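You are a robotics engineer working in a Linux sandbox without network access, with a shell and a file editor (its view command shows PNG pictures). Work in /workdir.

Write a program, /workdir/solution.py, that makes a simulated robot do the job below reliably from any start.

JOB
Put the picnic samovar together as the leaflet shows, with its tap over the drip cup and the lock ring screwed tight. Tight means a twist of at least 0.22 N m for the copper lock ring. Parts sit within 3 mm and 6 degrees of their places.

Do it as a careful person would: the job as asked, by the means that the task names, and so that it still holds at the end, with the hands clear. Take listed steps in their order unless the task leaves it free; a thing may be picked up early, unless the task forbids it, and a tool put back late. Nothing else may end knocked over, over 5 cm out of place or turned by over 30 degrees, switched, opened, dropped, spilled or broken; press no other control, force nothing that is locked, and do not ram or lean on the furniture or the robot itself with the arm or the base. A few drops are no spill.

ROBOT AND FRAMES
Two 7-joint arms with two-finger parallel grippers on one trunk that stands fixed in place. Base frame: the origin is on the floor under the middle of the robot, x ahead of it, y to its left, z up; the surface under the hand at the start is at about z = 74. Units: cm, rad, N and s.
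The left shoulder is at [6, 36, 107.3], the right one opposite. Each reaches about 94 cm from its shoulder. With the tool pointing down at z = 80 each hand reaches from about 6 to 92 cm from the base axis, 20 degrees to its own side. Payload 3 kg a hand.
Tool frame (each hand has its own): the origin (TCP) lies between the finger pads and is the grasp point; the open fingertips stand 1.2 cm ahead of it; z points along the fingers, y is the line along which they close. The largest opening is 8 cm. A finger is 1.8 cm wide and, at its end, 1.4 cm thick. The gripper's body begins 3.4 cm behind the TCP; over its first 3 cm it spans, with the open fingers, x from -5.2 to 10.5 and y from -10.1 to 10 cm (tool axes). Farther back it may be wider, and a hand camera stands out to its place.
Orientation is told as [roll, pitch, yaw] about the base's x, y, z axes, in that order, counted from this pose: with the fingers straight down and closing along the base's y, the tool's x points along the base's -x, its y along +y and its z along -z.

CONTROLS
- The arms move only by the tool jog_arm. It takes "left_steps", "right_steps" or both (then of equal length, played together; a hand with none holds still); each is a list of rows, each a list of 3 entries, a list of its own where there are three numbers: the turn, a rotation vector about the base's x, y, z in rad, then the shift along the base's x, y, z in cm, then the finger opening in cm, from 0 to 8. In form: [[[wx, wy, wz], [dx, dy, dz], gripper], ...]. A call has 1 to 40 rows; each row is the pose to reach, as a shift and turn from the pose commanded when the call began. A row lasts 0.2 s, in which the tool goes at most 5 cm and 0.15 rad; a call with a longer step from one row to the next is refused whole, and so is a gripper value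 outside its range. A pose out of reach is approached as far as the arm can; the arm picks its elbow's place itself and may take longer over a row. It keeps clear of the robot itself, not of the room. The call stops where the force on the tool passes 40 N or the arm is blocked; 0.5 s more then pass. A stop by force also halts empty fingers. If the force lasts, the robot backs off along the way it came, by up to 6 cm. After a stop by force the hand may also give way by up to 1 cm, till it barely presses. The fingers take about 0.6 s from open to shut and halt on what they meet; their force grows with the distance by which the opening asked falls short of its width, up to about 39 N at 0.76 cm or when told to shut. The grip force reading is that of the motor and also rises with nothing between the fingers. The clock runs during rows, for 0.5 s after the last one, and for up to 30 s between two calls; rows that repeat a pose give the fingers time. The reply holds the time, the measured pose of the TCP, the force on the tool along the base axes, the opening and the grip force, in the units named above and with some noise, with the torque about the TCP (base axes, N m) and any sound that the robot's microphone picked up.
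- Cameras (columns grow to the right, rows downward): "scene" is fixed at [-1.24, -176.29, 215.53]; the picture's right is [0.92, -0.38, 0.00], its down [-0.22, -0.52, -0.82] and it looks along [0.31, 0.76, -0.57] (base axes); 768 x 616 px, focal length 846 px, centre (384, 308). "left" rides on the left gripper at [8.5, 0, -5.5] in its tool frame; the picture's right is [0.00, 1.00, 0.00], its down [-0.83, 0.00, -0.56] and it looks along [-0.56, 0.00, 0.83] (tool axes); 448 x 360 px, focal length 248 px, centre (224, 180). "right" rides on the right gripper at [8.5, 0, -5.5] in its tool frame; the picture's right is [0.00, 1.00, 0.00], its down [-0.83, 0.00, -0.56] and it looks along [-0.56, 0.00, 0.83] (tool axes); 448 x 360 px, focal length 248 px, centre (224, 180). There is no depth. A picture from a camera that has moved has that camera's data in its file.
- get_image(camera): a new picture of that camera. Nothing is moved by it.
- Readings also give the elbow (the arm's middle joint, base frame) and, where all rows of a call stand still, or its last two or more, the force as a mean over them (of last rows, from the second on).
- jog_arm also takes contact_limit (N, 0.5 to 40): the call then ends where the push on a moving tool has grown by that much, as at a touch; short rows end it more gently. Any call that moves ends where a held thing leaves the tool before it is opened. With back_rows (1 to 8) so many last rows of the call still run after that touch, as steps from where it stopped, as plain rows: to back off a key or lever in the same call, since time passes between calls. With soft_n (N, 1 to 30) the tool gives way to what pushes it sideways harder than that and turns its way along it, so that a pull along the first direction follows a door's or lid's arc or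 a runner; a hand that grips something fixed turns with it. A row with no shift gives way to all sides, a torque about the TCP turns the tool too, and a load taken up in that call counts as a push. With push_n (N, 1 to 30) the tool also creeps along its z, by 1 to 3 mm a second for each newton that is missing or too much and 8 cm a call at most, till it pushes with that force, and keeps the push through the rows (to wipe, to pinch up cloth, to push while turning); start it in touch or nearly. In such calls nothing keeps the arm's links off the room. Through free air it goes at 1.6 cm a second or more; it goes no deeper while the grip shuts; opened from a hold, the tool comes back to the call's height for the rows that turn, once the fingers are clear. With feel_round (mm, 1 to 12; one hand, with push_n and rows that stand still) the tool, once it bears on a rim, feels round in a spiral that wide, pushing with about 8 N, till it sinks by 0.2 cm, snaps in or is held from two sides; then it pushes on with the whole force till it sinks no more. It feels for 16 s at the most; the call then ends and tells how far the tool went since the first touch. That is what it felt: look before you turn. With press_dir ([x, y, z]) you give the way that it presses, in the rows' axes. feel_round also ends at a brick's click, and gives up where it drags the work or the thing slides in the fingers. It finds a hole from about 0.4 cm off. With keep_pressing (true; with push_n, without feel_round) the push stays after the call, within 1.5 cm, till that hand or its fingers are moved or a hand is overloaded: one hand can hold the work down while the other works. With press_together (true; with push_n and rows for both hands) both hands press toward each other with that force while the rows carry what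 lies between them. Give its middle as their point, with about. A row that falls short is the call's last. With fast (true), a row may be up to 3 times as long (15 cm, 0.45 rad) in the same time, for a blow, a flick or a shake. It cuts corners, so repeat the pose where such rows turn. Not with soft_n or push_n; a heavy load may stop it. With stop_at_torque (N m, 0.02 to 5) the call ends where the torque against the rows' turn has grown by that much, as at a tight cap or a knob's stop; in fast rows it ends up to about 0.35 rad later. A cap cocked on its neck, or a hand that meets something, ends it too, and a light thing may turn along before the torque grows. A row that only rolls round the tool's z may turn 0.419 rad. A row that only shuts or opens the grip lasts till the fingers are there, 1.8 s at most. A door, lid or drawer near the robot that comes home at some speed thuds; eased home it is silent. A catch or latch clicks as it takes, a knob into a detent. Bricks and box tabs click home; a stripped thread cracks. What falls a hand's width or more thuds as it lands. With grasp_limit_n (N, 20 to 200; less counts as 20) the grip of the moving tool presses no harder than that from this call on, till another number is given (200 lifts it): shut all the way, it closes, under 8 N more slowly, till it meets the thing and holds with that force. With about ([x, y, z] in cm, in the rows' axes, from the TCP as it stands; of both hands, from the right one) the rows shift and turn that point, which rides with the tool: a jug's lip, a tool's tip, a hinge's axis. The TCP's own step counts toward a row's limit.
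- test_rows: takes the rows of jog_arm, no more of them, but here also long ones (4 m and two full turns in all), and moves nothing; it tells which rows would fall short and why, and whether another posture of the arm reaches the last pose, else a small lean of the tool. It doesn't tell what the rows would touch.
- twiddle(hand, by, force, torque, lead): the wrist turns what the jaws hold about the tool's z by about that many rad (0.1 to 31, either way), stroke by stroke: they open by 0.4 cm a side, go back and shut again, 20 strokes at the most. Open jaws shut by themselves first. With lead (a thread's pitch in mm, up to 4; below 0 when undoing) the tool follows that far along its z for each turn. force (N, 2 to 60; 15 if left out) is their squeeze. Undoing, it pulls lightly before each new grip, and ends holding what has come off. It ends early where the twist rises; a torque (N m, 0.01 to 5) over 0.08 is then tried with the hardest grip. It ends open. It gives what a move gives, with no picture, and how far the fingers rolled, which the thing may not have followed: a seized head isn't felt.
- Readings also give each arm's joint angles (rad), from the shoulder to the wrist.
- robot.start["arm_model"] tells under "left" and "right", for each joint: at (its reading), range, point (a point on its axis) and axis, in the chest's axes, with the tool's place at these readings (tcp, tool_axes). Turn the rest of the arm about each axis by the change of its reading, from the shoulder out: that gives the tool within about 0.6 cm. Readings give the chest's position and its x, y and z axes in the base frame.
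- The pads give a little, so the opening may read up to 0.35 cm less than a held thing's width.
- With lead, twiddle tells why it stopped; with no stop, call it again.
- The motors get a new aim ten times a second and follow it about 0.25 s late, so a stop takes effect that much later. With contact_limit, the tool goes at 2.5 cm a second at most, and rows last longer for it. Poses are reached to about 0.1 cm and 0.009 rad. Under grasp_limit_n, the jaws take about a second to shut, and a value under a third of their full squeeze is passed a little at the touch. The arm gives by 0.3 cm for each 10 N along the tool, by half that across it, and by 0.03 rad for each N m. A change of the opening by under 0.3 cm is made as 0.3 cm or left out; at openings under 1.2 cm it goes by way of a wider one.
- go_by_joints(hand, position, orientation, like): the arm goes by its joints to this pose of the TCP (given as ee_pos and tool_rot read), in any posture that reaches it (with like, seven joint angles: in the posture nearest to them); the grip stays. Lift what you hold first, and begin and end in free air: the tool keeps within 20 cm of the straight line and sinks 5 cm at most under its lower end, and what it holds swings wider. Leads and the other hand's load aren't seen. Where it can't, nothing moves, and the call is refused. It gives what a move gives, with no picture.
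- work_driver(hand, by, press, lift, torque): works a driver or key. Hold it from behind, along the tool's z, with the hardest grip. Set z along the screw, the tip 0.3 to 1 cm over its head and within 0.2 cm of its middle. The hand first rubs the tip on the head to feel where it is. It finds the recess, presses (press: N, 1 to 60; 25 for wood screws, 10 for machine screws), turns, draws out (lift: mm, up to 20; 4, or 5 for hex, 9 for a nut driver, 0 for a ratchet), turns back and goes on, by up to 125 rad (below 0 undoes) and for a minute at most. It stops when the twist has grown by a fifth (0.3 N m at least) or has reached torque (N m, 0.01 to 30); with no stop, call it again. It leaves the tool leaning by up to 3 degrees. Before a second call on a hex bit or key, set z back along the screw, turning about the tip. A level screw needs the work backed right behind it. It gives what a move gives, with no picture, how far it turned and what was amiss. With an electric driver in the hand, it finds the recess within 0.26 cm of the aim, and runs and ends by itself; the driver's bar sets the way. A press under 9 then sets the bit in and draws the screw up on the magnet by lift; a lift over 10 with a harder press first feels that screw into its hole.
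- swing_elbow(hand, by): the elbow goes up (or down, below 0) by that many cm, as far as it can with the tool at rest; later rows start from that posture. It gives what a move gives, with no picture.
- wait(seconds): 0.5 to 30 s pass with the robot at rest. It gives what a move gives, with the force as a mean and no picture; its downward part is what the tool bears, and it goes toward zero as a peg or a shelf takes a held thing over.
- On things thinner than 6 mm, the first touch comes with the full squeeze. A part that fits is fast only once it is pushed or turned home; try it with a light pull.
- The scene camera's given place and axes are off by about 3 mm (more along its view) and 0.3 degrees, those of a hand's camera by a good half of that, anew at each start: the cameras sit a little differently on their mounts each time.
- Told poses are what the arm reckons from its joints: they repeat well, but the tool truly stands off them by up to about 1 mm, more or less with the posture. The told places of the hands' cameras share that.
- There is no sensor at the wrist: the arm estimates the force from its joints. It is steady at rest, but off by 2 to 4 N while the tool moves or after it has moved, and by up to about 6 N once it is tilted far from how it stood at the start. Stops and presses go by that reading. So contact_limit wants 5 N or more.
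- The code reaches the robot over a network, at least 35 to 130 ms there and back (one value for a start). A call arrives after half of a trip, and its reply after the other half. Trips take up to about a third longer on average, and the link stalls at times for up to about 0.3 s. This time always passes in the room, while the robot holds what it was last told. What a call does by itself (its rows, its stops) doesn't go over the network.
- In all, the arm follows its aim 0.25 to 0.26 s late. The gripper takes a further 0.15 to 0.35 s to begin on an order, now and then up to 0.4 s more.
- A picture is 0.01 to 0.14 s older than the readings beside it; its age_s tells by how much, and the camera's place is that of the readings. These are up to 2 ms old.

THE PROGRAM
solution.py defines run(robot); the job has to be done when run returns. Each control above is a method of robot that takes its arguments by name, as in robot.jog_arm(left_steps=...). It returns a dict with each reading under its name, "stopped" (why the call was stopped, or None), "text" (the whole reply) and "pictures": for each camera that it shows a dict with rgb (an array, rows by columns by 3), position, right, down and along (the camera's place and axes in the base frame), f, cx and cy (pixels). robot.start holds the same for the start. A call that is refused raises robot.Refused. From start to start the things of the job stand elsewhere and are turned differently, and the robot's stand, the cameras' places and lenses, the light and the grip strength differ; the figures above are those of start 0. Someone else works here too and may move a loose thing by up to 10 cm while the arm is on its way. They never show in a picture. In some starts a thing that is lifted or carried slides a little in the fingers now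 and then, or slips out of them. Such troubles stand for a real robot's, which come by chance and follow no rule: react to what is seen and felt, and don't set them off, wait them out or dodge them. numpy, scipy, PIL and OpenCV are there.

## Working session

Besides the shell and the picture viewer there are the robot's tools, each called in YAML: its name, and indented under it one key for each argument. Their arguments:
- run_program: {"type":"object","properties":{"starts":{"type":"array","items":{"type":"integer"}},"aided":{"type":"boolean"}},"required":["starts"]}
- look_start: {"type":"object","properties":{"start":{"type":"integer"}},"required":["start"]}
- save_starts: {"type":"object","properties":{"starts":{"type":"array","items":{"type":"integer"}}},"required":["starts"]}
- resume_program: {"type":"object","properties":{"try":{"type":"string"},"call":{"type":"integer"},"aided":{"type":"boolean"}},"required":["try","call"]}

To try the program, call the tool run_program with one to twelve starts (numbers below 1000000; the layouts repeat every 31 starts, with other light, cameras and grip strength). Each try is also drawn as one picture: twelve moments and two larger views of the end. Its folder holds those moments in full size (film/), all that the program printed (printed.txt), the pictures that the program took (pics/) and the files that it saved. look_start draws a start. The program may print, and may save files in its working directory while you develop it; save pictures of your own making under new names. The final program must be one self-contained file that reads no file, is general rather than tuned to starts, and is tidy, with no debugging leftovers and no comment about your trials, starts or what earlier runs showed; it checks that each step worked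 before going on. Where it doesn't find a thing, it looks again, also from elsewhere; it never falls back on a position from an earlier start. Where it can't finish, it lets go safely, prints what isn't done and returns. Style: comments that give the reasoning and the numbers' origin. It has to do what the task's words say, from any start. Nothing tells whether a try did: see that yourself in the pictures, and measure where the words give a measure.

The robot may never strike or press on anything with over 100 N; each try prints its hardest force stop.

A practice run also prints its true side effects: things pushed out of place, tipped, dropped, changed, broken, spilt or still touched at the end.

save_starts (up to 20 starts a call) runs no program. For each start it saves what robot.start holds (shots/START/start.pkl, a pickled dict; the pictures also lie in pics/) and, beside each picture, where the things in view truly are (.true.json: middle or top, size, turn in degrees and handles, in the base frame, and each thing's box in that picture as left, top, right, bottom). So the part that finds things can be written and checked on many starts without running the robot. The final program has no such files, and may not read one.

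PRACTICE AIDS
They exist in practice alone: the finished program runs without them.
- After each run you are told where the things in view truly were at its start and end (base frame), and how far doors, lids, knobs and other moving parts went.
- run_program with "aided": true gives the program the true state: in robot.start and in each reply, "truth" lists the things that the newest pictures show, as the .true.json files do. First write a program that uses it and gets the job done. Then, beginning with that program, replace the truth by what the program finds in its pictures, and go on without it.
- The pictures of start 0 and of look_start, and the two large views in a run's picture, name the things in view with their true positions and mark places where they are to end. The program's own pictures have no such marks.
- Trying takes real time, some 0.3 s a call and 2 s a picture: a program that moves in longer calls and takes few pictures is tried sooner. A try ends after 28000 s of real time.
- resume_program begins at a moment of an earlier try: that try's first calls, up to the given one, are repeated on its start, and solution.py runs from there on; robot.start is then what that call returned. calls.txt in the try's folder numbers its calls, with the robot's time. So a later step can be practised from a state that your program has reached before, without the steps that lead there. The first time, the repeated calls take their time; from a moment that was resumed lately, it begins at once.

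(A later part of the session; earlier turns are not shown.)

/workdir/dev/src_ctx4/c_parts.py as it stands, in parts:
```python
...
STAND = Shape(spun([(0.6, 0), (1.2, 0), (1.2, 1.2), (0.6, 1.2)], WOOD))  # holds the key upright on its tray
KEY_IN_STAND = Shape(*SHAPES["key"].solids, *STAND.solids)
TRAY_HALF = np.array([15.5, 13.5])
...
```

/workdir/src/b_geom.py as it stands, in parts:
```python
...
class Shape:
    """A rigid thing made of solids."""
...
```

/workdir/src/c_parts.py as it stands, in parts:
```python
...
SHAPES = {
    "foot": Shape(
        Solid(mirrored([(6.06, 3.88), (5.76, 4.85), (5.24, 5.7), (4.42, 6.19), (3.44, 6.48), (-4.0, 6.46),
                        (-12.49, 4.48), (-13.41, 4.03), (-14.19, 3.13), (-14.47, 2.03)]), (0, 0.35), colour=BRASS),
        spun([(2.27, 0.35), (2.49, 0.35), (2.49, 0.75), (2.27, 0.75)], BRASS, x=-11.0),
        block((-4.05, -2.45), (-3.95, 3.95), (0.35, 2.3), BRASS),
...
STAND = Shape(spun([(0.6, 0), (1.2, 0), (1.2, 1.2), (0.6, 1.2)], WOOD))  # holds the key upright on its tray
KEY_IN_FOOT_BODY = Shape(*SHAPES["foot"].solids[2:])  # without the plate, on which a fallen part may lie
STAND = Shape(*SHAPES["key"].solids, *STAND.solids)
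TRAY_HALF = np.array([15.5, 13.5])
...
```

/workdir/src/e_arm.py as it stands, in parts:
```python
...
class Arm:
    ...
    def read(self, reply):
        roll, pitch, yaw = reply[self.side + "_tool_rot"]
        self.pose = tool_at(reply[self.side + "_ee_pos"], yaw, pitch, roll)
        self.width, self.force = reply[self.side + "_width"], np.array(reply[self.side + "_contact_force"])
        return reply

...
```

```bash
cd /workdir && python - <<'E'
s=open('src/c_parts.py').read()
s=s.replace('''KEY_IN_FOOT_BODY = Shape(*SHAPES["foot"].solids[2:])  # without the plate, on which a fallen part may lie
STAND = Shape(*SHAPES["key"].solids, *STAND.solids)''','''KEY_IN_STAND = Shape(*SHAPES["key"].solids, *STAND.solids)''')
open('src/c_parts.py','w').write(s)
E
grep -n "STAND" src/c_parts.py; cat src/e_arm.py src/f_table.py
```

```text
56:STAND = Shape(spun([(0.6, 0), (1.2, 0), (1.2, 1.2), (0.6, 1.2)], WOOD))  # holds the key upright on its tray
57:KEY_IN_STAND = Shape(*SHAPES["key"].solids, *STAND.solids)
# ---------------------------------------------------------------- the arms

class Mishap(Exception):
    """A step went wrong in a way that a fresh look and another try may mend."""


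class Arm:
    """One arm: its readings, its reach, and its moves along lines."""
    # From the arm's model: the wrist lies 20.7 cm behind the TCP and 8.8 cm beside the tool's axis,
    # and at most 71.9 cm from the shoulder. The last joint's range is -3.65 to 2.08 rad; TWIST keeps inside it.
    WRIST_BACK, WRIST_ASIDE, STRETCH, TWIST = 20.7, 8.8, 71.9, (-3.3, 1.85)

    def __init__(self, robot, side):
        self.robot, self.side, self.sign = robot, side, 1 if side == "left" else -1
        chest = frame(robot.start["chest position"], np.transpose(robot.start["chest axes"]))
        self.shoulder = carry(chest, robot.start["arm_model"][side]["point"][0])
        self.held, self.grip = None, None  # the part in the fingers, and its pose in the tool's frame
        self.source = None  # the part's pose and the tool's when it was taken, and the opening round it
        self.mounts = []
        self.read(robot.start)
        self.opening = min(self.width, 8.0)

    def read(self, reply):
        roll, pitch, yaw = reply[self.side + "_tool_rot"]
        self.pose = tool_at(reply[self.side + "_ee_pos"], yaw, pitch, roll)
        self.width, self.force = reply[self.side + "_width"], np.array(reply[self.side + "_contact_force"])
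        return reply

    def look(self):
        """A view through this hand's camera. The first ones with open fingers also tell its true mount."""
        picture = self.robot.get_image(camera=self.side)["pictures"][self.side]
        if len(self.mounts) < 5 and self.width > 7.5 and not self.held:
            self.mounts.append(mount_error(View(picture, self.pose, self.width)))
        return View(picture, self.pose, self.width, np.median(self.mounts or [np.zeros(3)], 0))

    def bearing(self, pose):
        return np.arctan2(*(pose[:3, 3] - self.shoulder)[1::-1])

    def angles(self, pose):
        """Yaw, pitch and roll of a pose, the yaw taken within the last joint's range."""
        roll, pitch, yaw = Rotation.from_matrix(pose[:3, :3] @ TOOL_DOWN).as_euler("xyz")
        near = self.bearing(pose) + self.sign * np.mean(self.TWIST)
        return np.array([near + wrap(yaw - near), pitch, roll])

    def line(self, one, two, spacing=1.0):
        """Poses from one to the other, that many cm apart; 12 cm count for a rad, about the hand's own size."""
        start, swing, way = self.angles(one), self.angles(two) - self.angles(one), (two - one)[:3, 3]
        count = int(max(np.linalg.norm(way[:2]), 12 * np.abs(swing).max()) / spacing) + 2
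        return [tool_at(one[:3, 3] + share * way, *(start + share * swing)) for share in np.linspace(0, 1, count)]

    def rows(self, poses):
        """Rows count from the measured pose, so each call also takes out the last one's error."""
        return {self.side + "_steps": [[turn_vector(pose[:3, :3] @ self.pose[:3, :3].T).tolist(),
                                        (pose[:3, 3] - self.pose[:3, 3]).tolist(), float(self.opening)]
                                       for pose in poses]}

    def can_follow(self, *poses):
        """Whether the joints allow a way through the poses; with a steeply leaning tool, reach alone doesn't tell."""
        way = [pose for one, two in zip((self.pose, *poses), poses) for pose in self.line(one, two, 10)[1:]]
        return "fall short" not in self.robot.test_rows(**self.rows(way))["text"]

    def wrist(self, pose):
        behind = pose[:3, 3] - self.WRIST_BACK * pose[:3, 2]
        home = self.shoulder - behind
        return behind + self.WRIST_ASIDE * unit(home - (home @ pose[:3, 2]) * pose[:3, 2])

    def spare(self, pose):
        """How many cm farther the arm could stretch at this pose."""
        return self.STRETCH - np.linalg.norm(self.wrist(pose) - self.shoulder)

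    def within_reach(self, pose):
        """The pose, drawn level toward the shoulder as far as need be."""
        while (lack := 0.7 - self.spare(pose)) > 0:
            pose = shifted(pose, (lack + 0.05) * unit((self.shoulder - pose[:3, 3]) * [1, 1, 0]))
        return pose

    def forearm(self, pose):
        """Points along the underside of the wrist and forearm, which are about 14 cm thick."""
        wrist = self.wrist(pose)
        along = unit((self.shoulder - wrist) * [1, 1, 0])
        round_it = [7 * (np.sin(a) * np.cross(UP, along) - np.cos(a) * UP) for a in np.linspace(-1.6, 1.6, 11)]
        return np.array([wrist + back * along + out for back in range(-4, 24, 2) for out in round_it])

    def move(self, *poses, opening=None, step=4.0, rest=1, **options):
        """Goes through the poses at step cm a row; tells whether a touch under contact_limit ended it."""
        self.opening = self.opening if opening is None else opening
        poses = [self.pose, *poses]
        legs = [(b[:3, 3] - a[:3, 3], turn_vector(b[:3, :3] @ a[:3, :3].T)) for a, b in zip(poses, poses[1:])]
        # 0.03 rad of turn count as a cm, which keeps the fastest rows within their limit of 0.15 rad.
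        ends = np.cumsum([0] + [max(np.linalg.norm(way), np.linalg.norm(swing) / 0.03, 1e-6) for way, swing in legs])
        path = []
        for done in np.linspace(0, ends[-1], int(ends[-1] / step) + 2)[1:]:
            k = np.searchsorted(ends, done) - 1
            share = (done - ends[k]) / (ends[k + 1] - ends[k])
            path.append(frame(poses[k][:3, 3] + share * legs[k][0], turn(share * legs[k][1]) @ poses[k][:3, :3]))
        path += [poses[-1]] * rest
        for first in range(0, len(path), 40):
            stopped = self.read(self.robot.jog_arm(**self.rows(path[first:first + 40]), **options))["stopped"]
            if self.held and (self.width < 0.15 or "left the tool" in (stopped or "")):
                lost, self.held = self.held, None
                raise Mishap(f"the {lost} slipped out of the fingers")
            if stopped and options:
                return True
            missed = np.linalg.norm(self.pose[:3, 3] - path[first:first + 40][-1][:3, 3])
            if stopped or (missed > 1.0 and "push_n" not in options):
                raise Mishap(f"the {self.side} arm was held up: {stopped or 'out of reach'}")
        return False

    def feel(self, pose, limit=6.0):
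        """Creeps to the pose; tells whether it met something first. 6 N is just above the reading's drift."""
        return self.move(pose, step=0.25 if self.held else 0.5, contact_limit=limit)

    def lift(self):
        """Raises the held part slowly, out of whatever it stands in: the key's stand is 1.2 cm deep."""
        self.move(self.within_reach(shifted(self.pose, UP * 1.5)), step=0.7, rest=0)

    def fingers_to(self, opening):
        self.move(self.pose, opening=opening, rest=2)

    def things(self):
        """The hand and what it holds, as (shape, pose)."""
        load = [(SHAPES[self.held], self.pose @ self.grip)] if self.held else []
        return [(PALM, self.pose), *fingers(self.pose, self.width), *load]


# ---------------------------------------------------------------- the table

LEANS = (0, -0.1, -0.2, -0.3, -0.45, -0.6, 0.15)  # rad; leaning ahead adds about 3 cm of reach for each 0.2
TABLE, TRAY_FLOOR = 74.0, 0.6  # the top's height as the task gives it; a tray's floor above that
TOPPLED = 0.15  # rad of tilt from which a part no longer suits its usual grasp

# grasp: the tool's pose against the part. back: the way in which it comes from, for each cm of height.
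# opening, width: of the fingers, round the part and on it. goal: the pose that the part is to get.
Plan = collections.namedtuple("Plan", "cost arm grasp back opening width goal", defaults=[None] * 6)
NO_PLAN = Plan(np.inf)


def skin_of(things, spacing):
    return np.concatenate([carry(pose, shape.skin(spacing)[0]) for shape, pose in things])


def distances(points, things):
    """How far each point is from the things, told up to 3 cm."""
    least = np.full(len(points), 3.0)
    for shape, pose in things:
        near = np.linalg.norm(points - carry(pose, shape.middle), axis=1) < shape.radius + 3
        if near.any():
            least[near] = np.minimum(least[near], shape.distance(carry(inverse(pose), points[near])))
    return least


def clearance(points, things):
    return distances(points, things).min()


def lowest(things):
    return skin_of(things, 0.4)[:, 2].min()


def headroom(name, pose, tool):
    """How far the tool rises from a grasp till its fingertips, 1.2 cm ahead, are over the part."""
    return skin_of([(SHAPES[name], pose)], 0.4)[:, 2].max() - tool[2, 3] + 1.2


def bears(lower, upper):
    return upper is not None and (upper == lower or bears(lower, PARTS[upper].on))


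class Table:
    """What stands on the table, as last seen."""

    def __init__(self):
        self.trays, self.stands = [], []
        self.poses = {}   # of the parts that no hand holds
        self.seated = []  # the parts of the samovar so far

    def things(self, *without):
        return ([(TRAY, pose) for pose in self.trays] + [(STAND, pose) for pose in self.stands]
                + [(SHAPES[name], pose) for name, pose in self.poses.items() if name not in without])

    def loose(self):
        return [name for name in self.poses if name not in self.seated]

    def middle(self, name):
        return carry(self.poses[name], SHAPES[name].middle)

    def toppled(self, name):
        return tilt_of(self.poses[name]) > TOPPLED

    def imagine(self, without=(), **poses):
        """A copy of the table with some parts gone or elsewhere."""
        table = copy.copy(self)
        table.poses = {name: pose for name, pose in {**self.poses, **poses}.items() if name not in without}
        return table

    def on_tray(self, points, inset=0.0):
        inside = [(np.abs(carry(inverse(pose), points)[:, :2]) < TRAY_HALF - inset).all(1) for pose in self.trays]
        return np.any([np.zeros(len(points), bool), *inside], 0)

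    def level(self, points):
        """The height of the ground at the points."""
        return TABLE + TRAY_FLOOR * self.on_tray(points)

    def grounded(self, name, pose):
        """The pose, raised or lowered till the part bears on the ground."""
        points = skin_of([(SHAPES[name], pose)], 0.5)
        return shifted(pose, UP * (self.level(points) - points[:, 2]).max())

    def taken(self, name, pose):
        """Whether the part would pass through another one there, more than by a touch."""
        parts = [(SHAPES[other], self.poses[other]) for other in self.poses if other != name]
        return (distances(skin_of([(SHAPES[name], pose)], 0.5), parts) < 0.05).mean() > 0.04

    def span(self):
        """From where to where along x the top is known to be free: as far as the trays show, and 2 cm more."""
        ends = [carry(pose, (*(TRAY_HALF * corner), 0))[0] for pose in self.trays
                for corner in itertools.product((-1, 1), repeat=2)]
        return min(ends) - 2, max(ends) + 2

    def relief(self):
        """A function that tells, for points, the height of the highest thing within 2 cm.

        Sight from afar is good to 1 cm, and the arm cuts corners by as much."""
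        origin, cell = np.array([0, -100]), 0.5
        heights = np.full((260, 400), TABLE, np.float32)

        def cells(points):
            return tuple(np.clip((points[:, :2] - origin) / cell, 0, np.array(heights.shape) - 1).astype(int).T)

        for thing in self.things():
            points = skin_of([thing], 0.5)
            np.maximum.at(heights, cells(points), points[:, 2])
        heights = cv2.dilate(heights, cv2.getStructuringElement(cv2.MORPH_ELLIPSE, (9, 9)))
        return lambda points: heights[cells(points)]

    def seat(self, name):
        """Where a part belongs. The tank may sit a little askew on the foot; what it bears goes by the two's mean."""
        part, heading = PARTS[name], heading_of(self.poses["foot"])
        if part.on != "foot":
            heading += wrap(heading_of(self.poses["tank"]) - heading) / 2
        return upright(*carry(self.poses[part.on], part.seat), heading)

    def off_seat(self, name):
        """A part's pose against its seat, less those turns that change nothing."""
        off, alike = inverse(self.seat(name)) @ self.poses[name], PARTS[name].alike
        spin = heading_of(off) if SHAPES[name].round else alike[np.abs(wrap(heading_of(off) - alike)).argmin()]
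        return off @ upright(0, 0, 0, -spin)

    def in_seat(self, name):
        """The task allows 0.3 cm and 6 degrees; a part that has gone into its seat has less than half that play."""
        off = self.off_seat(name)
        return np.linalg.norm(off[:3, 3]) < 0.35 and tilt_of(off) < 0.07

    def samovar(self):
        """The parts put together so far as one shape, in the foot's frame."""
        back = inverse(self.poses["foot"])
        return Shape.joined([(SHAPES[name], back @ self.poses[name]) for name in self.seated])

    def set(self, name, pose):
        """Notes a part's pose. In the samovar all parts shift with it, and those that it bears turn with it."""
        if name in self.seated:
            old = self.poses[name]
            for other in self.seated:
                self.poses[other] = (pose @ inverse(old) @ self.poses[other] if bears(name, other)
                                     else shifted(self.poses[other], pose[:3, 3] - old[:3, 3]))
        self.poses[name] = pose

    # ------------------------------------------------------------ ways and grasps

    def route(self, arm, goal, opening):
        """A way for the hand over all things. A load is kept low, and goes round other parts where that is lower."""
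        line, relief = arm.line(arm.pose, goal), self.relief()
        shares, slope = np.linspace(0, 1, len(line)), 1.5 if arm.held else 0.3
        across = unit(np.cross(UP, (goal - arm.pose)[:3, 3]))
        # Heights are known to 0.3 cm; the palm's and the forearm's own sizes less well.
        tips = carry(inverse(arm.pose), skin_of(arm.things()[1:] + fingers(arm.pose, opening), 1.0))
        palm, margin = PALM.skin(1.0)[0], 1.2 if arm.held else 2.5

        def need(pose):
            groups = (carry(pose, tips), margin), (np.r_[carry(pose, palm), arm.forearm(pose)], 2.5)
            return pose[2, 3] + max((relief(points) - points[:, 2]).max() + gap for points, gap in groups)

        ways = []
        for bow in (0, 4, -4, 8, -8, 12, -12)[:7 if arm.held and len(line) > 12 else 1]:
            way = [shifted(pose, across * bow * np.sin(np.pi * share)) for pose, share in zip(line, shares)]
            for _ in range(2):  # drawing a pose within reach may bring it over other things
                needs = np.array([need(pose) for pose in way])
                needs[[0, -1]] = np.maximum(needs[[0, -1]], [arm.pose[2, 3], goal[2, 3]])
                heights = (needs - slope * len(way) * np.abs(shares[:, None] - shares)).max(1)
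                way = [arm.within_reach(at_height(pose, z)) for pose, z in zip(way, heights)]
            ahead = np.array([pose[0, 3] for pose in way])
            # Near the top's edge a part that slips would end on the floor.
            risk = np.maximum(self.span()[0] + 8 - ahead, ahead + 10 - self.span()[1]).clip(0).mean() if arm.held else 0
            ways.append((heights.mean() + 0.06 * abs(bow) + risk, way))
        return min(ways, key=lambda entry: entry[0])[1]

    def awkwardness(self, arm, tool, opening, things, rise):
        """How ill the pose suits the arm, which has to rise that far from it; infinite where it can't be taken."""
        twist = arm.sign * (arm.angles(tool)[0] - arm.bearing(tool))
        spare = min(arm.spare(tool), arm.spare(shifted(tool, UP * rise)))
        if not arm.TWIST[0] < twist < arm.TWIST[1] or spare < 0.4:
            return np.inf
        tips = skin_of(fingers(tool, opening), 0.4)
        body = np.r_[skin_of([(PALM, tool)], 0.8), arm.forearm(tool)]
        # The fingers have to pass close by; the rest of the hand is less well known, and kept farther off.
        gaps = np.array([clearance(tips, things), clearance(body, things), body[:, 2].min() - TABLE])
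        if (gaps < [0.0, 0.35, 1.0]).any():
            return np.inf
        beyond = body[body[:, 2] < TABLE + 25, 0].max(initial=0) - self.span()[1]  # the leaflet stands there
        return (3 * (np.maximum([1.0, 2.0, 2.0] - gaps, 0) ** 2).sum() + 0.3 * max(0, 3 - spare) ** 2
                + 0.4 * twist ** 2 + 0.2 * max(0, beyond) ** 2)

    def plan(self, name, goal, arms):
        """The least awkward way to move a part to the goal; with no goal, to set it upright on a tray."""
        if self.toppled(name):
            plans = itertools.islice(self.toppled_plans(name, goal, arms), 6)
            return min(plans, key=lambda plan: plan.cost, default=NO_PLAN)
        plan = self.standing_plan(name, goal, arms)
        return plan if plan.arm else self.standing_plan(name, goal, arms, cramped=True)

    def standing_plan(self, name, goal, arms, cramped=False):
        """Where it is cramped, the fingers open less and take the drawer higher up, over a tray's rim."""
        part, pose, others = PARTS[name], self.poses[name], self.things(name)
        stops = [goal] if part.entry[2] else [goal, goal @ frame(part.entry)]
        opening, best = min(part.opening, part.width + 0.9) if cramped else part.opening, NO_PLAN
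        for lean, cant, arm in itertools.product(LEANS, part.cants, arms):
            toll = 4 * abs(lean) + 12 * lean ** 2
            if toll > best.cost:
                continue
            # A lean lowers a corner of the 1.8 cm wide fingertips; the grasp rises by as much.
            rise = 0.9 * abs(np.sin(lean)) - 1.2 * (1 - np.cos(lean)) + 0.6 * (cramped and name == "drawer")
            grasps = [upright(*(part.hold + UP * rise), yaw) @ frame(axes=turn([cant, 0, 0])) @ tool_at(0, 0, lean)
                      for yaw in part.closing]
            picks = [self.awkwardness(arm, pose @ grasp, opening, self.things(), 3) for grasp in grasps]
            if toll + min(picks) >= best.cost:
                continue
            puts = [sum(self.awkwardness(arm, stop @ grasp, opening, others, part.entry[2] + 3) for stop in stops)
                    for grasp in grasps]
            for (i, one), (j, two) in itertools.product(enumerate(part.closing), repeat=2):
                cost = toll + picks[i] + puts[j]
                if cost < best.cost and np.abs(wrap(two - one - part.alike)).min() < 1e-6:
                    best = Plan(cost, arm, grasps[i], UP, opening, part.width, goal @ upright(0, 0, 0, two - one))
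        return best

    def toppled_grasps(self, name):
        """Grasps of a toppled part from above, with the closing line about level: (grasp, its pitch, width)."""
        pose, pitches = self.poses[name], np.arange(-24, 24) * np.pi / 24
        level = np.arctan2(pose[2, 1], pose[2, 0]) + ANY[:12]
        for (point, width, yaws), cant, flip in itertools.product(WAISTS[name], PARTS[name].cants, HALF):
            for yaw, pitch in itertools.product(level if yaws is None else [yaws], pitches):
                waist = pose @ upright(0, 0, 0, yaw) @ frame(point, turn([cant, 0, 0])) @ tool_at(0, flip, pitch)
                if abs(waist[2, 1]) < 0.35 and waist[2, 2] < -0.5:
                    # The hand rises till its fingertips clear the ground, as long as the waist stays on the pads.
                    tips = skin_of(fingers(waist, width + 1.3), 0.4)
                    least = max(0, (self.level(tips) + 0.1 - tips[:, 2]).max())
                    for rise in (least, least + 0.5):
                        if rise * abs(waist[2, 0]) < 0.6 and rise * abs(waist[2, 2]) < 0.85:
                            yield inverse(pose) @ shifted(waist, UP * rise), pitch, width

    def toppled_plans(self, name, goal, arms):
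        """Ways to take a toppled part with the hand leaning one way and to put it with the hand leaning the other.

        The hand can swing by about 1.5 rad. A part that needs more is let go as near upright as can be."""
        pose, shape, ways = self.poses[name], SHAPES[name], []
        for grasp, pitch, width in self.toppled_grasps(name):
            for lean in [pitch] if goal is not None else [pitch, -0.3, -0.45, -0.6, -0.8, 0.7, 0.85, 1.0, 1.15]:
                tool, lack = tool_at(0, 0, lean), abs(wrap(pitch - lean))
                floor = lowest([(shape, tool @ inverse(grasp)), *fingers(tool, width)])
                if abs(lean) < 1.4 and lack < max(0.1, tilt_of(pose) - 0.9) and (
                        goal is not None or lowest([(PALM, tool)]) > floor + 0.6):
                    toll = 20 * lack + 4 * (lean ** 2 + np.arccos(-(pose @ grasp)[2, 2]) ** 2)
                    ways.append((toll, grasp, lean, width, floor))
        for (toll, grasp, lean, width, floor), arm in itertools.product(sorted(ways, key=lambda way: way[0]), arms):
            tool, opening = pose @ grasp, min(width + 1.3, 8)
            back, room = tool[:3, 2] / tool[2, 2], headroom(name, pose, tool)
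            cost = toll + self.awkwardness(arm, tool, opening, self.things(), 2)
            over = [shifted(tool, back * room * share) for share in (0.3, 0.6, 1)]
            if cost == np.inf or any(self.awkwardness(arm, o, opening, self.things(), 0) == np.inf for o in over):
                continue
            if not arm.can_follow(over[-1], tool):
                continue
            if goal is None:
                ends = self.set_downs(name, grasp, lean, floor, arm.angles(tool)[0])
            else:
                ends = [goal @ upright(0, 0, 0, spin) for spin in PARTS[name].alike]
            rated = ((self.awkwardness(arm, end @ grasp, opening, self.things(name), 5), end) for end in ends)
            for put, end in itertools.islice((entry for entry in rated if entry[0] < 30), 3):
                if arm.can_follow(over[-1], tool, *(shifted(p, UP * 5) for p in (tool, end @ grasp)), end @ grasp):
                    yield Plan(cost + put, arm, grasp, back, opening, width, end)
                    break

    def set_downs(self, name, grasp, lean, floor, yaw):
        """Poses on the trays for a part in a leaning hand, those first that ask the least way and turn."""
        options = itertools.product(self.places(name)[:30], np.arange(-5, 7) * np.pi / 6)
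        for place, swing in sorted(options, key=lambda option: np.linalg.norm(option[0] - self.poses[name][:3, 3])
                                   + 5 * abs(option[1])):
            pose = tool_at(0, yaw + swing, lean) @ inverse(grasp)
            pose = shifted(pose, place - (*pose[:2, 3], floor))
            if self.roomy(name, pose):
                yield pose

    def places(self, name):
        """Bare places on the trays' floors, those nearest to a part first."""
        grid = [(x, y, TRAY_FLOOR) for x in np.arange(-10, 11, 2.5) for y in np.arange(-9, 10, 3)]
        places = np.concatenate([carry(tray, grid) for tray in self.trays])
        places = places[distances(places + UP, [t for t in self.things(name) if t[0] is not TRAY]) >= 3]
        return sorted(places, key=lambda place: np.linalg.norm(place - self.poses[name][:3, 3]))

    def roomy(self, name, pose):
        """Whether a part would be within a tray's rim there, with room for the fingers all round it."""
        points = skin_of([(SHAPES[name], pose)], 0.7)
        return (self.on_tray(points[points[:, 2] < TABLE + 2.5], 1.5).all()
                and clearance(points, [thing for thing in self.things(name) if thing[0] is not TRAY]) > 1.8)

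    def aside(self, name, goal, arms):
        """A loose part that keeps the hands from moving this one, and a free spot for it."""
        # The key needs its stand; of the others, the large ones are left standing where that will do.
        gone = {other for other in self.loose() if other not in (name, "key") and not self.toppled(other)}
        if self.imagine(gone).plan(name, goal, arms).arm:
            for other in sorted(gone, key=lambda other: -SHAPES[other].radius):
                if self.imagine(gone - {other}).plan(name, goal, arms).arm:
                    gone.remove(other)
            for other in sorted(gone, key=lambda other: SHAPES[other].radius):
                spots = (frame(place, self.poses[other][:3, :3]) for place in self.places(other))
                for spot in itertools.islice((spot for spot in spots if self.roomy(other, spot)), 40):
                    if (self.plan(other, spot, arms).arm
                            and self.imagine(gone - {other}, **{other: spot}).plan(name, goal, arms).arm):
                        return other, spot
        raise Mishap(f"neither hand can take the {name} where it lies")

    def plan_twist(self, arms):
        """The least awkward way to turn the ring: its cost, the arm that turns, the arm that holds the
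        tank, and that one's pose against the tank, from the side at the handle nearest to it."""
        plans, over_ring = [], tool_at(self.poses["ring"][:3, 3] + PARTS["ring"].hold)
        for (turner, holder), lean in itertools.product((arms, arms[::-1]), (-1.1, -1.0, -0.9)):
            grasp = tool_at(np.multiply(HANDLE, (1, holder.sign, 1)), -holder.sign * np.pi / 2, lean)
            cost = sum(self.awkwardness(holder, self.poses["tank"] @ grasp @ frame((0, 0, -back)), 8,
                                        self.things("tank"), 0) for back in (0, 6))
            # The turning hand has to point straight down, so it can't lean for more reach.
            spare = turner.spare(over_ring)
            cost += 5 * (lean + 1.1) + (2 * max(0, 2 - spare) ** 2 if spare > 0.3 else np.inf)
            plans.append((cost, turner, holder, grasp))
        return min(plans, key=lambda plan: plan[0])

    def rehearse(self, site, arms):
        """How awkward the steps with little choice of grasp would be with the foot at that site."""
        trial, cost = self.imagine(foot=site), 0
        for name in ("cup", "drawer", "grate", "tank", "key", "lid", "ring"):
            if name in ("drawer", "key") and name in self.loose() and not self.toppled(name):
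                cost += trial.standing_plan(name, trial.seat(name), arms).cost
            trial.poses[name] = trial.seat(name)
        return cost + trial.plan_twist(arms)[0]

    def site(self, arms):
        """Where the foot is to stand: near where it is, with room for the hands and in reach of both."""
        foot, others = self.poses["foot"], self.things("foot", *self.seated)
        drawer = frame(np.add(PARTS["drawer"].seat, PARTS["drawer"].entry))
        room = skin_of([(SHAPES["foot"], np.eye(4)), (SHAPES["drawer"], drawer)], 0.7)
        front, sites = min(self.span()[0], carry(foot, room)[:, 0].min()), []
        for dx, dy, swing in itertools.product(*[np.arange(-12, 13) * 1.5] * 2, np.arange(-4, 5) * 0.12):
            site = upright(foot[0, 3] + dx, foot[1, 3] + dy, TABLE, heading_of(foot) + swing)
            spare = min(arm.spare(tool_at(site[:3, 3] + 22 * UP)) for arm in arms)
            cost = 0.5 * np.hypot(dx, dy) + 4 * abs(swing) + 5 * bool(dx or dy or swing)
            sites.append((cost + max(0, 1 - spare) ** 2 + 15 * max(0, abs(heading_of(site)) - 0.25), site))
        rehearsed = []
        for cost, site in sorted(sites, key=lambda entry: entry[0]):
            points = carry(site, room)
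            if points[:, 0].min() >= front - 1e-6 and clearance(points, others) > 1.3:
                rehearsed.append((cost + self.rehearse(site, arms), site))
                if sum(entry[0] < np.inf for entry in rehearsed) == 20 or len(rehearsed) == 300:
                    break
        cost, site = min(rehearsed, key=lambda entry: entry[0], default=(np.inf, None))
        if cost == np.inf:
            raise Mishap("there is no free place for the foot")
        return site
```

```bash
cd /workdir && cat src/g_job.py
```

```text
# ---------------------------------------------------------------- the job

SURE, DOUBTFUL = 0.42, 0.3  # supports: a part's true outline gets 0.5 to 0.9, a wrong one about CHANCE
# Places of the TCP, 30 cm over the table. The first three show all of it; the others look behind things.
LOOKOUTS = [(60, -32), (60, 30), (60, 1), (64, -52), (64, 52), (70, -16), (70, 16), (50, -12), (50, 12)]
TWIST = 0.35  # N m: well over the 0.22 asked for, and under what the pads can pass on without slipping
ASKEW = np.radians(2.5)  # a part turned by more is set right, which leaves room for the error of sight


class Job:
    def __init__(self, robot):
        self.robot, self.table = robot, Table()
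        self.arms = [Arm(robot, side) for side in ("left", "right")]
        self.site = None  # where the foot was last found to stand well

    # ------------------------------------------------------------ getting about

    def travel(self, arm, goal, opening=None):
        """Straight up, across and straight down; a load is kept low and rises only where it has to."""
        start, end = arm.angles(arm.pose, arm.twist), arm.angles(goal)
        distance = max(np.linalg.norm((goal - arm.pose)[:2, 3]), 12 * np.abs(end - start).max())
        shares = np.linspace(0, 1, int(distance) + 2)
        way = [tool_at(arm.pose[:3, 3] + s * (goal - arm.pose)[:3, 3], *(start + s * (end - start))) for s in shares]
        body = carry(inverse(arm.pose), skin_of(arm.things() + fingers(arm.pose, opening or arm.width), 1.0))
        relief, slope = self.table.relief(), 1.5 if arm.held else 0.3

        def lowest(pose):
            points = np.r_[carry(pose, body), arm.forearm(pose)]
            return pose[2, 3] + (relief(points) - points[:, 2]).max()

        for _ in range(2):  # drawing a pose within reach may bring it over other things
            needs = np.array([lowest(pose) for pose in way])
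            needs[[0, -1]] = np.maximum(needs[[0, -1]], [arm.pose[2, 3], goal[2, 3]])
            heights = (needs - slope * distance * np.abs(shares[:, None] - shares)).max(1)
            way = [arm.within_reach(at_height(pose, z)) for pose, z in zip(way, heights)]
        if way[0][2, 3] > arm.pose[2, 3] + 0.5:
            arm.move(way[0], step=2.0 if arm.held else 3.0, rest=0)
        arm.move(*way[1:], opening=opening, step=3.0 if arm.held else 4.0, rest=0)
        arm.move(goal, step=2.0)

    def park(self, arm):
        """Takes a hand back to its own side, off the table."""
        place = tool_at((46, 40 * arm.sign, TABLE + 31))
        if np.linalg.norm((place - arm.pose)[:3, 3]) > 3:
            self.travel(arm, place)

    def other(self, arm):
        return self.arms[arm is self.arms[0]]

    def hover(self, name, plan):
        """Brings the open fingers 5 cm over a part, the other hand being out of the way."""
        self.park(self.other(plan.arm))
        place = shifted(self.table.poses[name] @ plan.grasp, UP * (headroom(name) + 5))
        self.travel(plan.arm, plan.arm.within_reach(place), opening=plan.opening)

    def front_view(self, arm):
        """A view from over the drip cup, which shows the foot, the tank and its tap together."""
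        self.park(self.other(arm))
        self.travel(arm, arm.within_reach(self.table.poses["foot"] @ tool_at((-13, 0, 27))), opening=8)
        return arm.look()

    # ------------------------------------------------------------ finding things

    def survey(self, wanted):
        """Looks over the whole table, from more and more places while something is missing."""
        table, views = self.table, []
        for x, y in LOOKOUTS:
            arm = self.arms[y < 0]
            if np.abs(self.other(arm).pose[1, 3] - y) < 45:
                self.park(self.other(arm))
            place = tool_at((x, y, TABLE + 30))
            while clearance(skin_of([(PALM, place), *fingers(place, 8)], 1.0), table.things()) < 2:
                place = shifted(place, (-1, 0, 1))
            self.travel(arm, arm.within_reach(place), opening=8)
            views.append(arm.look())
            if len(views) >= 3:
                fresh = views if len(views) == 3 else views[-1:]
                self.find_trays(views, fresh)
                if fresh is views:
                    self.confirm(views)
                self.find_parts(views, fresh)
                if len(table.poses) == len(PARTS) and len(table.trays) >= 2:
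                    return
        if not table.trays:
            raise Mishap("the trays are nowhere to be seen")
        for name in ("foot", wanted):
            if name not in table.poses:
                raise Mishap(f"the {name} is nowhere to be seen")

    def find_trays(self, views, fresh):
        trays = self.table.trays = self.table.trays * (fresh is not views)
        for view in fresh:
            merit, pose = search(view, TRAY, headings(TRAY, span=np.pi), lambda points: TABLE, [])
            if merit > SURE and all(np.linalg.norm((pose - tray)[:2, 3]) > 20 for tray in trays):
                trays.append(at_height(fit(views, TRAY, pose, resting(TRAY, pose, 0.4)).pose, TABLE))

    def confirm(self, views):
        """Finds the samovar again, and forgets the loose parts that are not where they were."""
        table = self.table
        if table.seated:
            shape, pose, others = table.samovar(), table.poses["foot"], table.things(*table.seated)
            seen = fit(views, shape, pose, resting(shape, pose, 0.4), others)
            if seen.support < SURE:
                merit, pose = max((search(view, shape, headings(shape), table.level, []) for view in views),
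                                  key=lambda entry: entry[0])
                if merit > seen.support:
                    seen = fit(views, shape, pose, resting(shape, pose, 0.4), others)
            table.set("foot", at_height(seen.pose, TABLE))
        for name in table.loose():
            pose = table.poses.pop(name)
            seen = fit(views, SHAPES[name], pose, resting(SHAPES[name], pose, 0.2), table.things())
            if seen.support > SURE and seen.share > 0.3:
                table.poses[name] = at_height(seen.pose, pose[2, 3])

    def find_parts(self, views, fresh):
        """Searches the fresh views for the missing parts, and judges what it finds by all views."""
        table = self.table
        # The large parts come first, so that their edges can't be taken for the small ones'.
        for names in (("foot", "tank", "lid", "pot"), PARTS, PARTS):
            found = []
            for name, view in itertools.product([name for name in names if name not in table.poses], fresh):
                table.stands = table.stands * (name != "key")
                shape = KEY_IN_STAND if name == "key" else SHAPES[name]
                rests = headings(shape, span=np.pi if name == "key" else 2 * np.pi)
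                merit, pose = search(view, shape, rests, table.level, table.things())
                if merit > SURE:
                    seen = fit(views, shape, pose, resting(shape, pose, 0.2), table.things())
                    found.append((merit + 2 * seen.support, name, table.grounded(name, seen.pose)))
            for _, name, pose in sorted(found, key=lambda entry: -entry[0]):
                if name not in table.poses and not table.taken(name, pose):
                    table.poses[name] = pose
                    table.stands += [pose] * (name == "key")

    def locate(self, name, views, slide, load=()):
        """Measures a standing part anew, near where it was last seen. Its height is known better than seen."""
        shape, pose = SHAPES[name], self.table.poses[name]
        seen = fit(views, shape, pose, resting(shape, pose, slide), [*self.table.things(name), *load])
        if seen.share > 0.15:  # else it is too well hidden to tell anything
            if seen.support < DOUBTFUL:
                raise Mishap(f"the {name} is not where it was")
            self.table.set(name, at_height(seen.pose, pose[2, 3]))
        return seen

    def recognise(self, name, view):
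        """Makes sure from close by of what was seen from afar: which part it is, and which way it faces."""
        table = self.table
        seen, others = self.locate(name, [view], 0.35), table.things(name)
        pose = table.poses[name]
        if name in ("tank", "pot") and name not in table.seated:
            table.poses[name] = at_height(righted(view, SHAPES[name], seen, others).pose, pose[2, 3])
        for rival in LOOKALIKES * (name in LOOKALIKES and name not in table.seated):
            if rival != name and rival not in table.seated:
                better = fit([view], SHAPES[rival], pose, resting(SHAPES[rival], pose, 0.5), others)
                if better.support > seen.support + 0.15:
                    table.poses[rival] = table.grounded(rival, better.pose)
                    del table.poses[name]
                    raise Mishap(f"what was taken for the {name} is the {rival}")

    def watch(self, view, names, share):
        """Makes sure that those of the parts have not been moved of which that share is in sight."""
        for name in names:
            shape, pose = SHAPES[name], self.table.poses[name]
            seen = fit([view], shape, pose, resting(shape, pose, 0.25), self.table.things(name))
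            if seen.share > share and seen.support < CHANCE:
                raise Mishap(f"the {name} is not where it was")

    def locate_held(self, arm, view):
        """Measures the held part anew. Between the pads it mostly slides along them and tips round their axis."""
        shape, expected = SHAPES[arm.held], arm.pose @ arm.grip
        firm, slid = (fit([view], shape, expected, spread, self.table.things(), about=arm.pose)
                      for spread in ([0.06, 0.04, 0.06, 0.005, 0.01, 0.01],
                                     [0.35, 0.05, 0.45, 0.2 / shape.radius, 0.1, 0.04]))
        # While it sits firmly, its height is known better from where it was taken than by sight.
        seen = firm._replace(pose=at_height(firm.pose, expected[2, 3]))
        if slid.support > firm.support + 0.06 or abs(firm.pose[2, 3] - expected[2, 3]) > 0.25:
            seen = slid
        if seen.support < DOUBTFUL:
            raise Mishap(f"the {arm.held} has shifted in the fingers")
        arm.grip = inverse(arm.pose) @ seen.pose

    # ------------------------------------------------------------ taking and placing

    def take(self, name, goal):
        """Grasps a part so that it can go to the goal, after moving aside what is in the way."""
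        table = self.table
        for _ in range(5):
            plan = table.plan(name, goal, self.arms)
            plan = plan if plan.arm else table.plan(name, goal, self.arms, cramped=True)
            if not plan.arm:
                self.shift(*table.aside(name, goal, self.arms))
                continue
            self.hover(name, plan)
            expected = table.poses[name]
            self.recognise(name, plan.arm.look())
            if apart(SHAPES[name], expected, table.poses[name]) < 1.0:
                self.grasp(name, plan)
                return plan
        raise Mishap(f"the {name} can't be got at")

    def grasp(self, name, plan):
        table, part, arm = self.table, PARTS[name], plan.arm

        def over(height):
            return arm.within_reach(shifted(table.poses[name] @ plan.grasp, UP * height))

        # Someone may move the part at any time, so it is looked for again just over it and between the fingers.
        for height in (headroom(name) + 0.8, 0):
            if arm.feel(over(height), 8) and arm.pose[2, 3] > over(height + 0.25)[2, 3]:
                raise Mishap(f"the fingers met something over the {name}")
            view = arm.look()
            self.locate(name, [view], 0.1)
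        self.watch(view, {"foot", *table.loose()}, 0.7)
        if np.linalg.norm((over(0) - arm.pose)[:3, 3]) > 0.15:
            arm.feel(over(0), 8)
        arm.fingers_to(0)
        if abs(arm.width - part.width) > 0.3:
            arm.fingers_to(plan.opening)
            raise Mishap(f"the fingers missed the {name}")
        pose = table.poses[name]
        arm.held, arm.grip, arm.source = name, inverse(arm.pose) @ pose, (pose, arm.pose, plan.opening)
        arm.grip[1, 3] -= carry(arm.grip, part.hold)[1]  # closing has drawn it to the middle between the pads
        if name not in table.seated:
            del table.poses[name]

    def let_go(self, arm, z):
        """Opens the fingers and draws them up; the part settles upright at that height."""
        name, pose = arm.held, arm.pose @ arm.grip
        self.table.set(name, upright(*pose[:2, 3], z, heading_of(pose)))
        arm.held = None
        arm.fingers_to(arm.source[2])
        arm.move(shifted(arm.pose, UP * 0.5), arm.within_reach(shifted(arm.pose, UP * (headroom(name) + 4))), step=1.5)

    def set_down(self, arm, tool, z):
        """Lowers the held part with the tool at that pose, till the ground bears it."""
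        arm.move(arm.within_reach(shifted(tool, UP * 1.2)), step=0.7)
        arm.feel(arm.within_reach(shifted(tool, UP * -0.6)), 12 if arm.held == "foot" else 6)  # the foot weighs 13 N
        self.let_go(arm, z)

    def shift(self, name, spot):
        """Moves a part to another place on the table."""
        plan = self.take(name, spot)
        arm, tool = plan.arm, spot @ plan.spin @ inverse(plan.arm.grip)
        arm.lift()
        if name == "foot":  # it stays between the trays, and passes over their rims at this height
            arm.move(arm.within_reach(shifted(tool, UP * 2.0)), step=1.0)
        else:
            self.travel(arm, arm.within_reach(shifted(tool, UP * 2.5)))
        self.set_down(arm, tool, spot[2, 3])

    def put_back(self, arm):
        """Sets the held part down where it came from, upright again if the arm can make up for a tip."""
        home, tool, _ = arm.source
        if self.table.awkwardness(arm, home @ inverse(arm.grip), arm.width, self.table.things(arm.held), 2) < np.inf:
            tool = home @ inverse(arm.grip)
        if arm.held not in self.table.seated:
            self.travel(arm, arm.within_reach(shifted(tool, UP * 2.5)))
        self.set_down(arm, tool, home[2, 3])

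    def put(self, arm, spin):
        """Brings the held part into its seat, measuring both anew on the way down."""
        table, name, part = self.table, arm.held, PARTS[arm.held]
        inward, views = -unit(part.entry), []
        # A part that stops on its seat's rim is short by the entry's whole depth; heights are known to 0.15 cm.
        home = np.clip(np.linalg.norm(part.entry) / 3, 0.2, 0.3)
        # The drawer is slid in 0.08 cm over its floor, which is half of its play.
        start, lift = (0.4 * UP, 0 * UP) if part.entry[2] else (0.08 * UP, 0.08 * UP)

        def tool(offset):
            return table.poses[part.on] @ frame(part.seat + offset) @ spin @ inverse(arm.grip)

        def way():
            return table.poses[part.on][:3, :3] @ inward

        def is_home():
            return (tool(0 * UP) - arm.pose)[:3, 3] @ way() < home

        def measure(slide):
            views.append(arm.look())
            self.locate_held(arm, views[-1])
            self.locate(part.on, views[-2:], slide, [(SHAPES[name], arm.pose @ arm.grip)])

        self.travel(arm, arm.within_reach(tool(part.entry + 3.5 * UP)))
        measure(0.2)
        for attempt in range(3):
            arm.move(tool(part.entry + 0.9 * UP), step=1.0)
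            measure(0.08)
            arm.move(tool(part.entry + start), step=0.5)
            for limit in (6, 10):
                arm.feel(tool(0.6 * inward + lift), limit)
                if is_home():
                    return
            if attempt:
                arm.move(arm.pose, rest=3, push_n=10, feel_round=3, press_dir=way().tolist())
                if is_home():
                    return
            arm.move(tool(part.entry + start), step=0.7, rest=0)
        raise Mishap(f"the {name} does not go into its seat")

    # ------------------------------------------------------------ the leaflet's steps

    def misfit(self, name, view, seat=None):
        """How far (cm) and by what tilt (rad) the view shows a part off its seat, and how far it is turned."""
        table, shape = self.table, SHAPES[name]
        self.locate(PARTS[name].on, [view], 0.1)
        seat = table.nearest_seat(name) if seat is None else seat
        spread = [0.15, 0.15, 0.15, 0.02, 0.02, 1e-4 if shape.round else 0.4 / shape.radius]
        seen = fit([view], shape, seat, spread, table.things(name))
        if seen.support < SURE:
            raise Mishap(f"the {name} is not to be seen in its seat")
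        table.poses[name] = upright(*seen.pose[:2, 3], seat[2, 3], heading_of(seen.pose))
        off = inverse(seat) @ seen.pose
        return np.linalg.norm(off[:3, 3]), tilt_of(off), abs(heading_of(off))

    def inspect(self, name, arm):
        """Looks at a part from over it, and turns it in its seat while it is askew."""
        table = self.table
        for turns_left in (2, 1, 0):
            view = self.front_view(arm) if name == "tank" else arm.look()
            distance, tilt, askew = self.misfit(name, view)
            # The task allows 0.3 cm and 6 degrees; a part that sits in its seat has less than half that play.
            if distance > 0.35 or tilt > 0.07:
                raise Mishap(f"the {name} sits {distance:.1f} cm and {np.degrees(tilt):.0f} degrees off its seat")
            if askew < ASKEW or name == "drawer" or (not turns_left and askew < 2 * ASKEW):
                return
            if turns_left:
                arm = self.take(name, table.poses[name]).arm
                square = upright(*(arm.pose @ arm.grip)[:3, 3], heading_of(table.nearest_seat(name)))
                arm.move(square @ inverse(arm.grip), step=0.5)
                self.let_go(arm, table.seat(name)[2, 3])
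        raise Mishap(f"the {name} stays askew")

    def stand_foot(self):
        """Shifts the foot, if it stands where the hands would lack room or reach."""
        table = self.table
        if self.site is None or apart(SHAPES["foot"], self.site, table.poses["foot"]) > 1.5:
            site = table.site(self.arms)
            if apart(SHAPES["foot"], site, table.poses["foot"]) > 0.5:
                self.shift("foot", site)
                arm = min(self.arms, key=lambda arm: np.linalg.norm((arm.pose - site)[:2, 3]))
                self.locate("foot", [self.front_view(arm)], 0.3)
            self.site = table.poses["foot"]

    def assemble(self, name):
        table = self.table
        if "tank" not in table.seated:  # till then the foot can still be taken by its socket
            self.stand_foot()
        if name != "foot":
            plan = self.take(name, table.seat(name))
            plan.arm.lift()
            self.put(plan.arm, plan.spin)
            self.let_go(plan.arm, table.seat(name)[2, 3])
            self.inspect(name, plan.arm)
        table.seated.append(name)

    def hold_tank(self, arm, grasp):
        """Takes the tank by the handle on this arm's side, and turns its tap squarely over the cup."""
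        table = self.table
        self.travel(arm, table.poses["tank"] @ grasp @ frame((0, 0, -6)), opening=8)
        self.locate("tank", [arm.look()], 0.25)
        tool = table.poses["tank"] @ grasp
        arm.move(tool @ frame((0, 0, -3)), step=1.5, rest=0)
        if arm.feel(tool, 8) and np.linalg.norm((tool - arm.pose)[:3, 3]) > 0.6:
            raise Mishap("the fingers met something at the tank's handle")
        arm.fingers_to(HANDLE_LENGTH - 0.36)  # which presses with about 19 N
        if abs(arm.width - HANDLE_LENGTH) > 0.2:
            raise Mishap("the fingers missed the tank's handle")
        square = upright(*table.poses["tank"][:3, 3], heading_of(table.poses["foot"]))
        arm.move(square @ grasp, step=0.3)
        table.set("tank", square)

    def free_tank(self, arm):
        arm.fingers_to(8)
        arm.move(arm.pose @ frame((0, 0, -6)), step=1.5, rest=0)
        self.park(arm)

    def screw(self, arm, holder):
        """Turns the ring till the twist comes up, and once more with a fresh grip to see that it stays up."""
        table, grasp = self.table, tool_at(PARTS["ring"].hold)

        def over(height):
            return arm.within_reach(shifted(frame(table.poses["ring"][:3, 3]) @ grasp, UP * height))

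        self.travel(arm, over(6), opening=7.5)
        try:
            self.locate("ring", [arm.look()], 0.1, holder.things())
            arm.move(over(2), step=1.5)
            arm.feel(over(0), 8)
            stops = 0
            for _ in range(5):  # the thread has 3 turns, which is 19 rad
                reply = arm.read(self.robot.twiddle(hand=arm.side, by=25, force=15, torque=TWIST, lead=RING_PITCH))
                sunk = arm.pose[2, 3] - grasp[2, 3]  # the tool follows the thread down
                table.poses["ring"] = at_height(table.poses["ring"], max(sunk, table.poses["tank"][2, 3] + RING_TIGHT))
                stops = stops + 1 if "rose to the torque" in reply["text"] else 0
                if stops == 2:
                    return
            raise Mishap("the lock ring does not come tight")
        finally:
            arm.move(shifted(arm.pose, UP * 0.5), arm.within_reach(shifted(arm.pose, UP * 6)), opening=7.5, step=1.5)

    def tighten(self):
        """Screws the ring down with one hand, while the other keeps the tank from turning along."""
        table = self.table
        cost, arm, holder, handle = table.plan_twist(self.arms)
        if cost == np.inf:
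            raise Mishap("the hands have no room to turn the lock ring")
        self.park(arm)
        try:
            self.hold_tank(holder, handle)
            self.screw(arm, holder)
        finally:
            self.free_tank(holder)
        if self.misfit("ring", arm.look(), table.poses["tank"] @ frame(UP * RING_TIGHT))[0] > 0.3:
            raise Mishap("the lock ring has not come down on the lid")
        if self.misfit("tank", self.front_view(arm))[2] > 1.5 * ASKEW:
            raise Mishap("the tap has turned away from the cup")

    def square_key(self):
        """The turning of the ring shakes the key, which sits loosely in the tap."""
        plan = self.table.plan("key", self.table.poses["key"], self.arms)
        if not plan.arm:
            raise Mishap("neither hand can get over the key")
        self.hover("key", plan)
        self.inspect("key", plan.arm)

    def review(self):
        """A last look at the whole samovar, from where the hand is well clear of it."""
        table = self.table
        arm = self.arms[int(table.poses["foot"][1, 3] < 0)]
        self.park(self.other(arm))
        self.travel(arm, table.poses["foot"] @ tool_at((-25, 0, 28), pitch=-0.5), opening=8)
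        self.watch(arm.look(), PARTS, 0.25)

    # ------------------------------------------------------------ the whole

    def free_hands(self):
        """Sets down what a hand still holds; where that fails, the hand lowers it where it is."""
        for arm in self.arms:
            try:
                if arm.held and arm.width > 0.15:
                    self.put_back(arm)
            except Mishap:
                if arm.held and arm.width > 0.15:
                    arm.held = None
                    with contextlib.suppress(Mishap):
                        arm.feel(at_height(arm.pose, TABLE))
                    arm.fingers_to(min(arm.width + 2, 8))
            arm.held = None

    def persist(self, name, step):
        """Does a step; after a mishap it frees the hands, looks round and tries again."""
        for tries_left in range(5, -1, -1):
            try:
                if tries_left < 5 or name not in self.table.poses:
                    self.survey(name)
                return step()
            except Mishap as mishap:
                print(f"{mishap}; {'trying again' if tries_left else 'giving up'}")
                self.free_hands()
                if not tries_left:
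                    raise

    def run(self):
        for name in PARTS:
            self.persist(name, functools.partial(self.assemble, name))
            if name == "ring":
                self.persist(name, self.tighten)
                self.persist("key", self.square_key)
        self.review()


def run(robot):
    job = Job(robot)
    try:
        job.run()
    except (Mishap, robot.Refused) as trouble:
        print("Not done:", trouble)
        with contextlib.suppress(Mishap, robot.Refused):
            job.free_hands()
            for arm in job.arms:
                job.park(arm)
```

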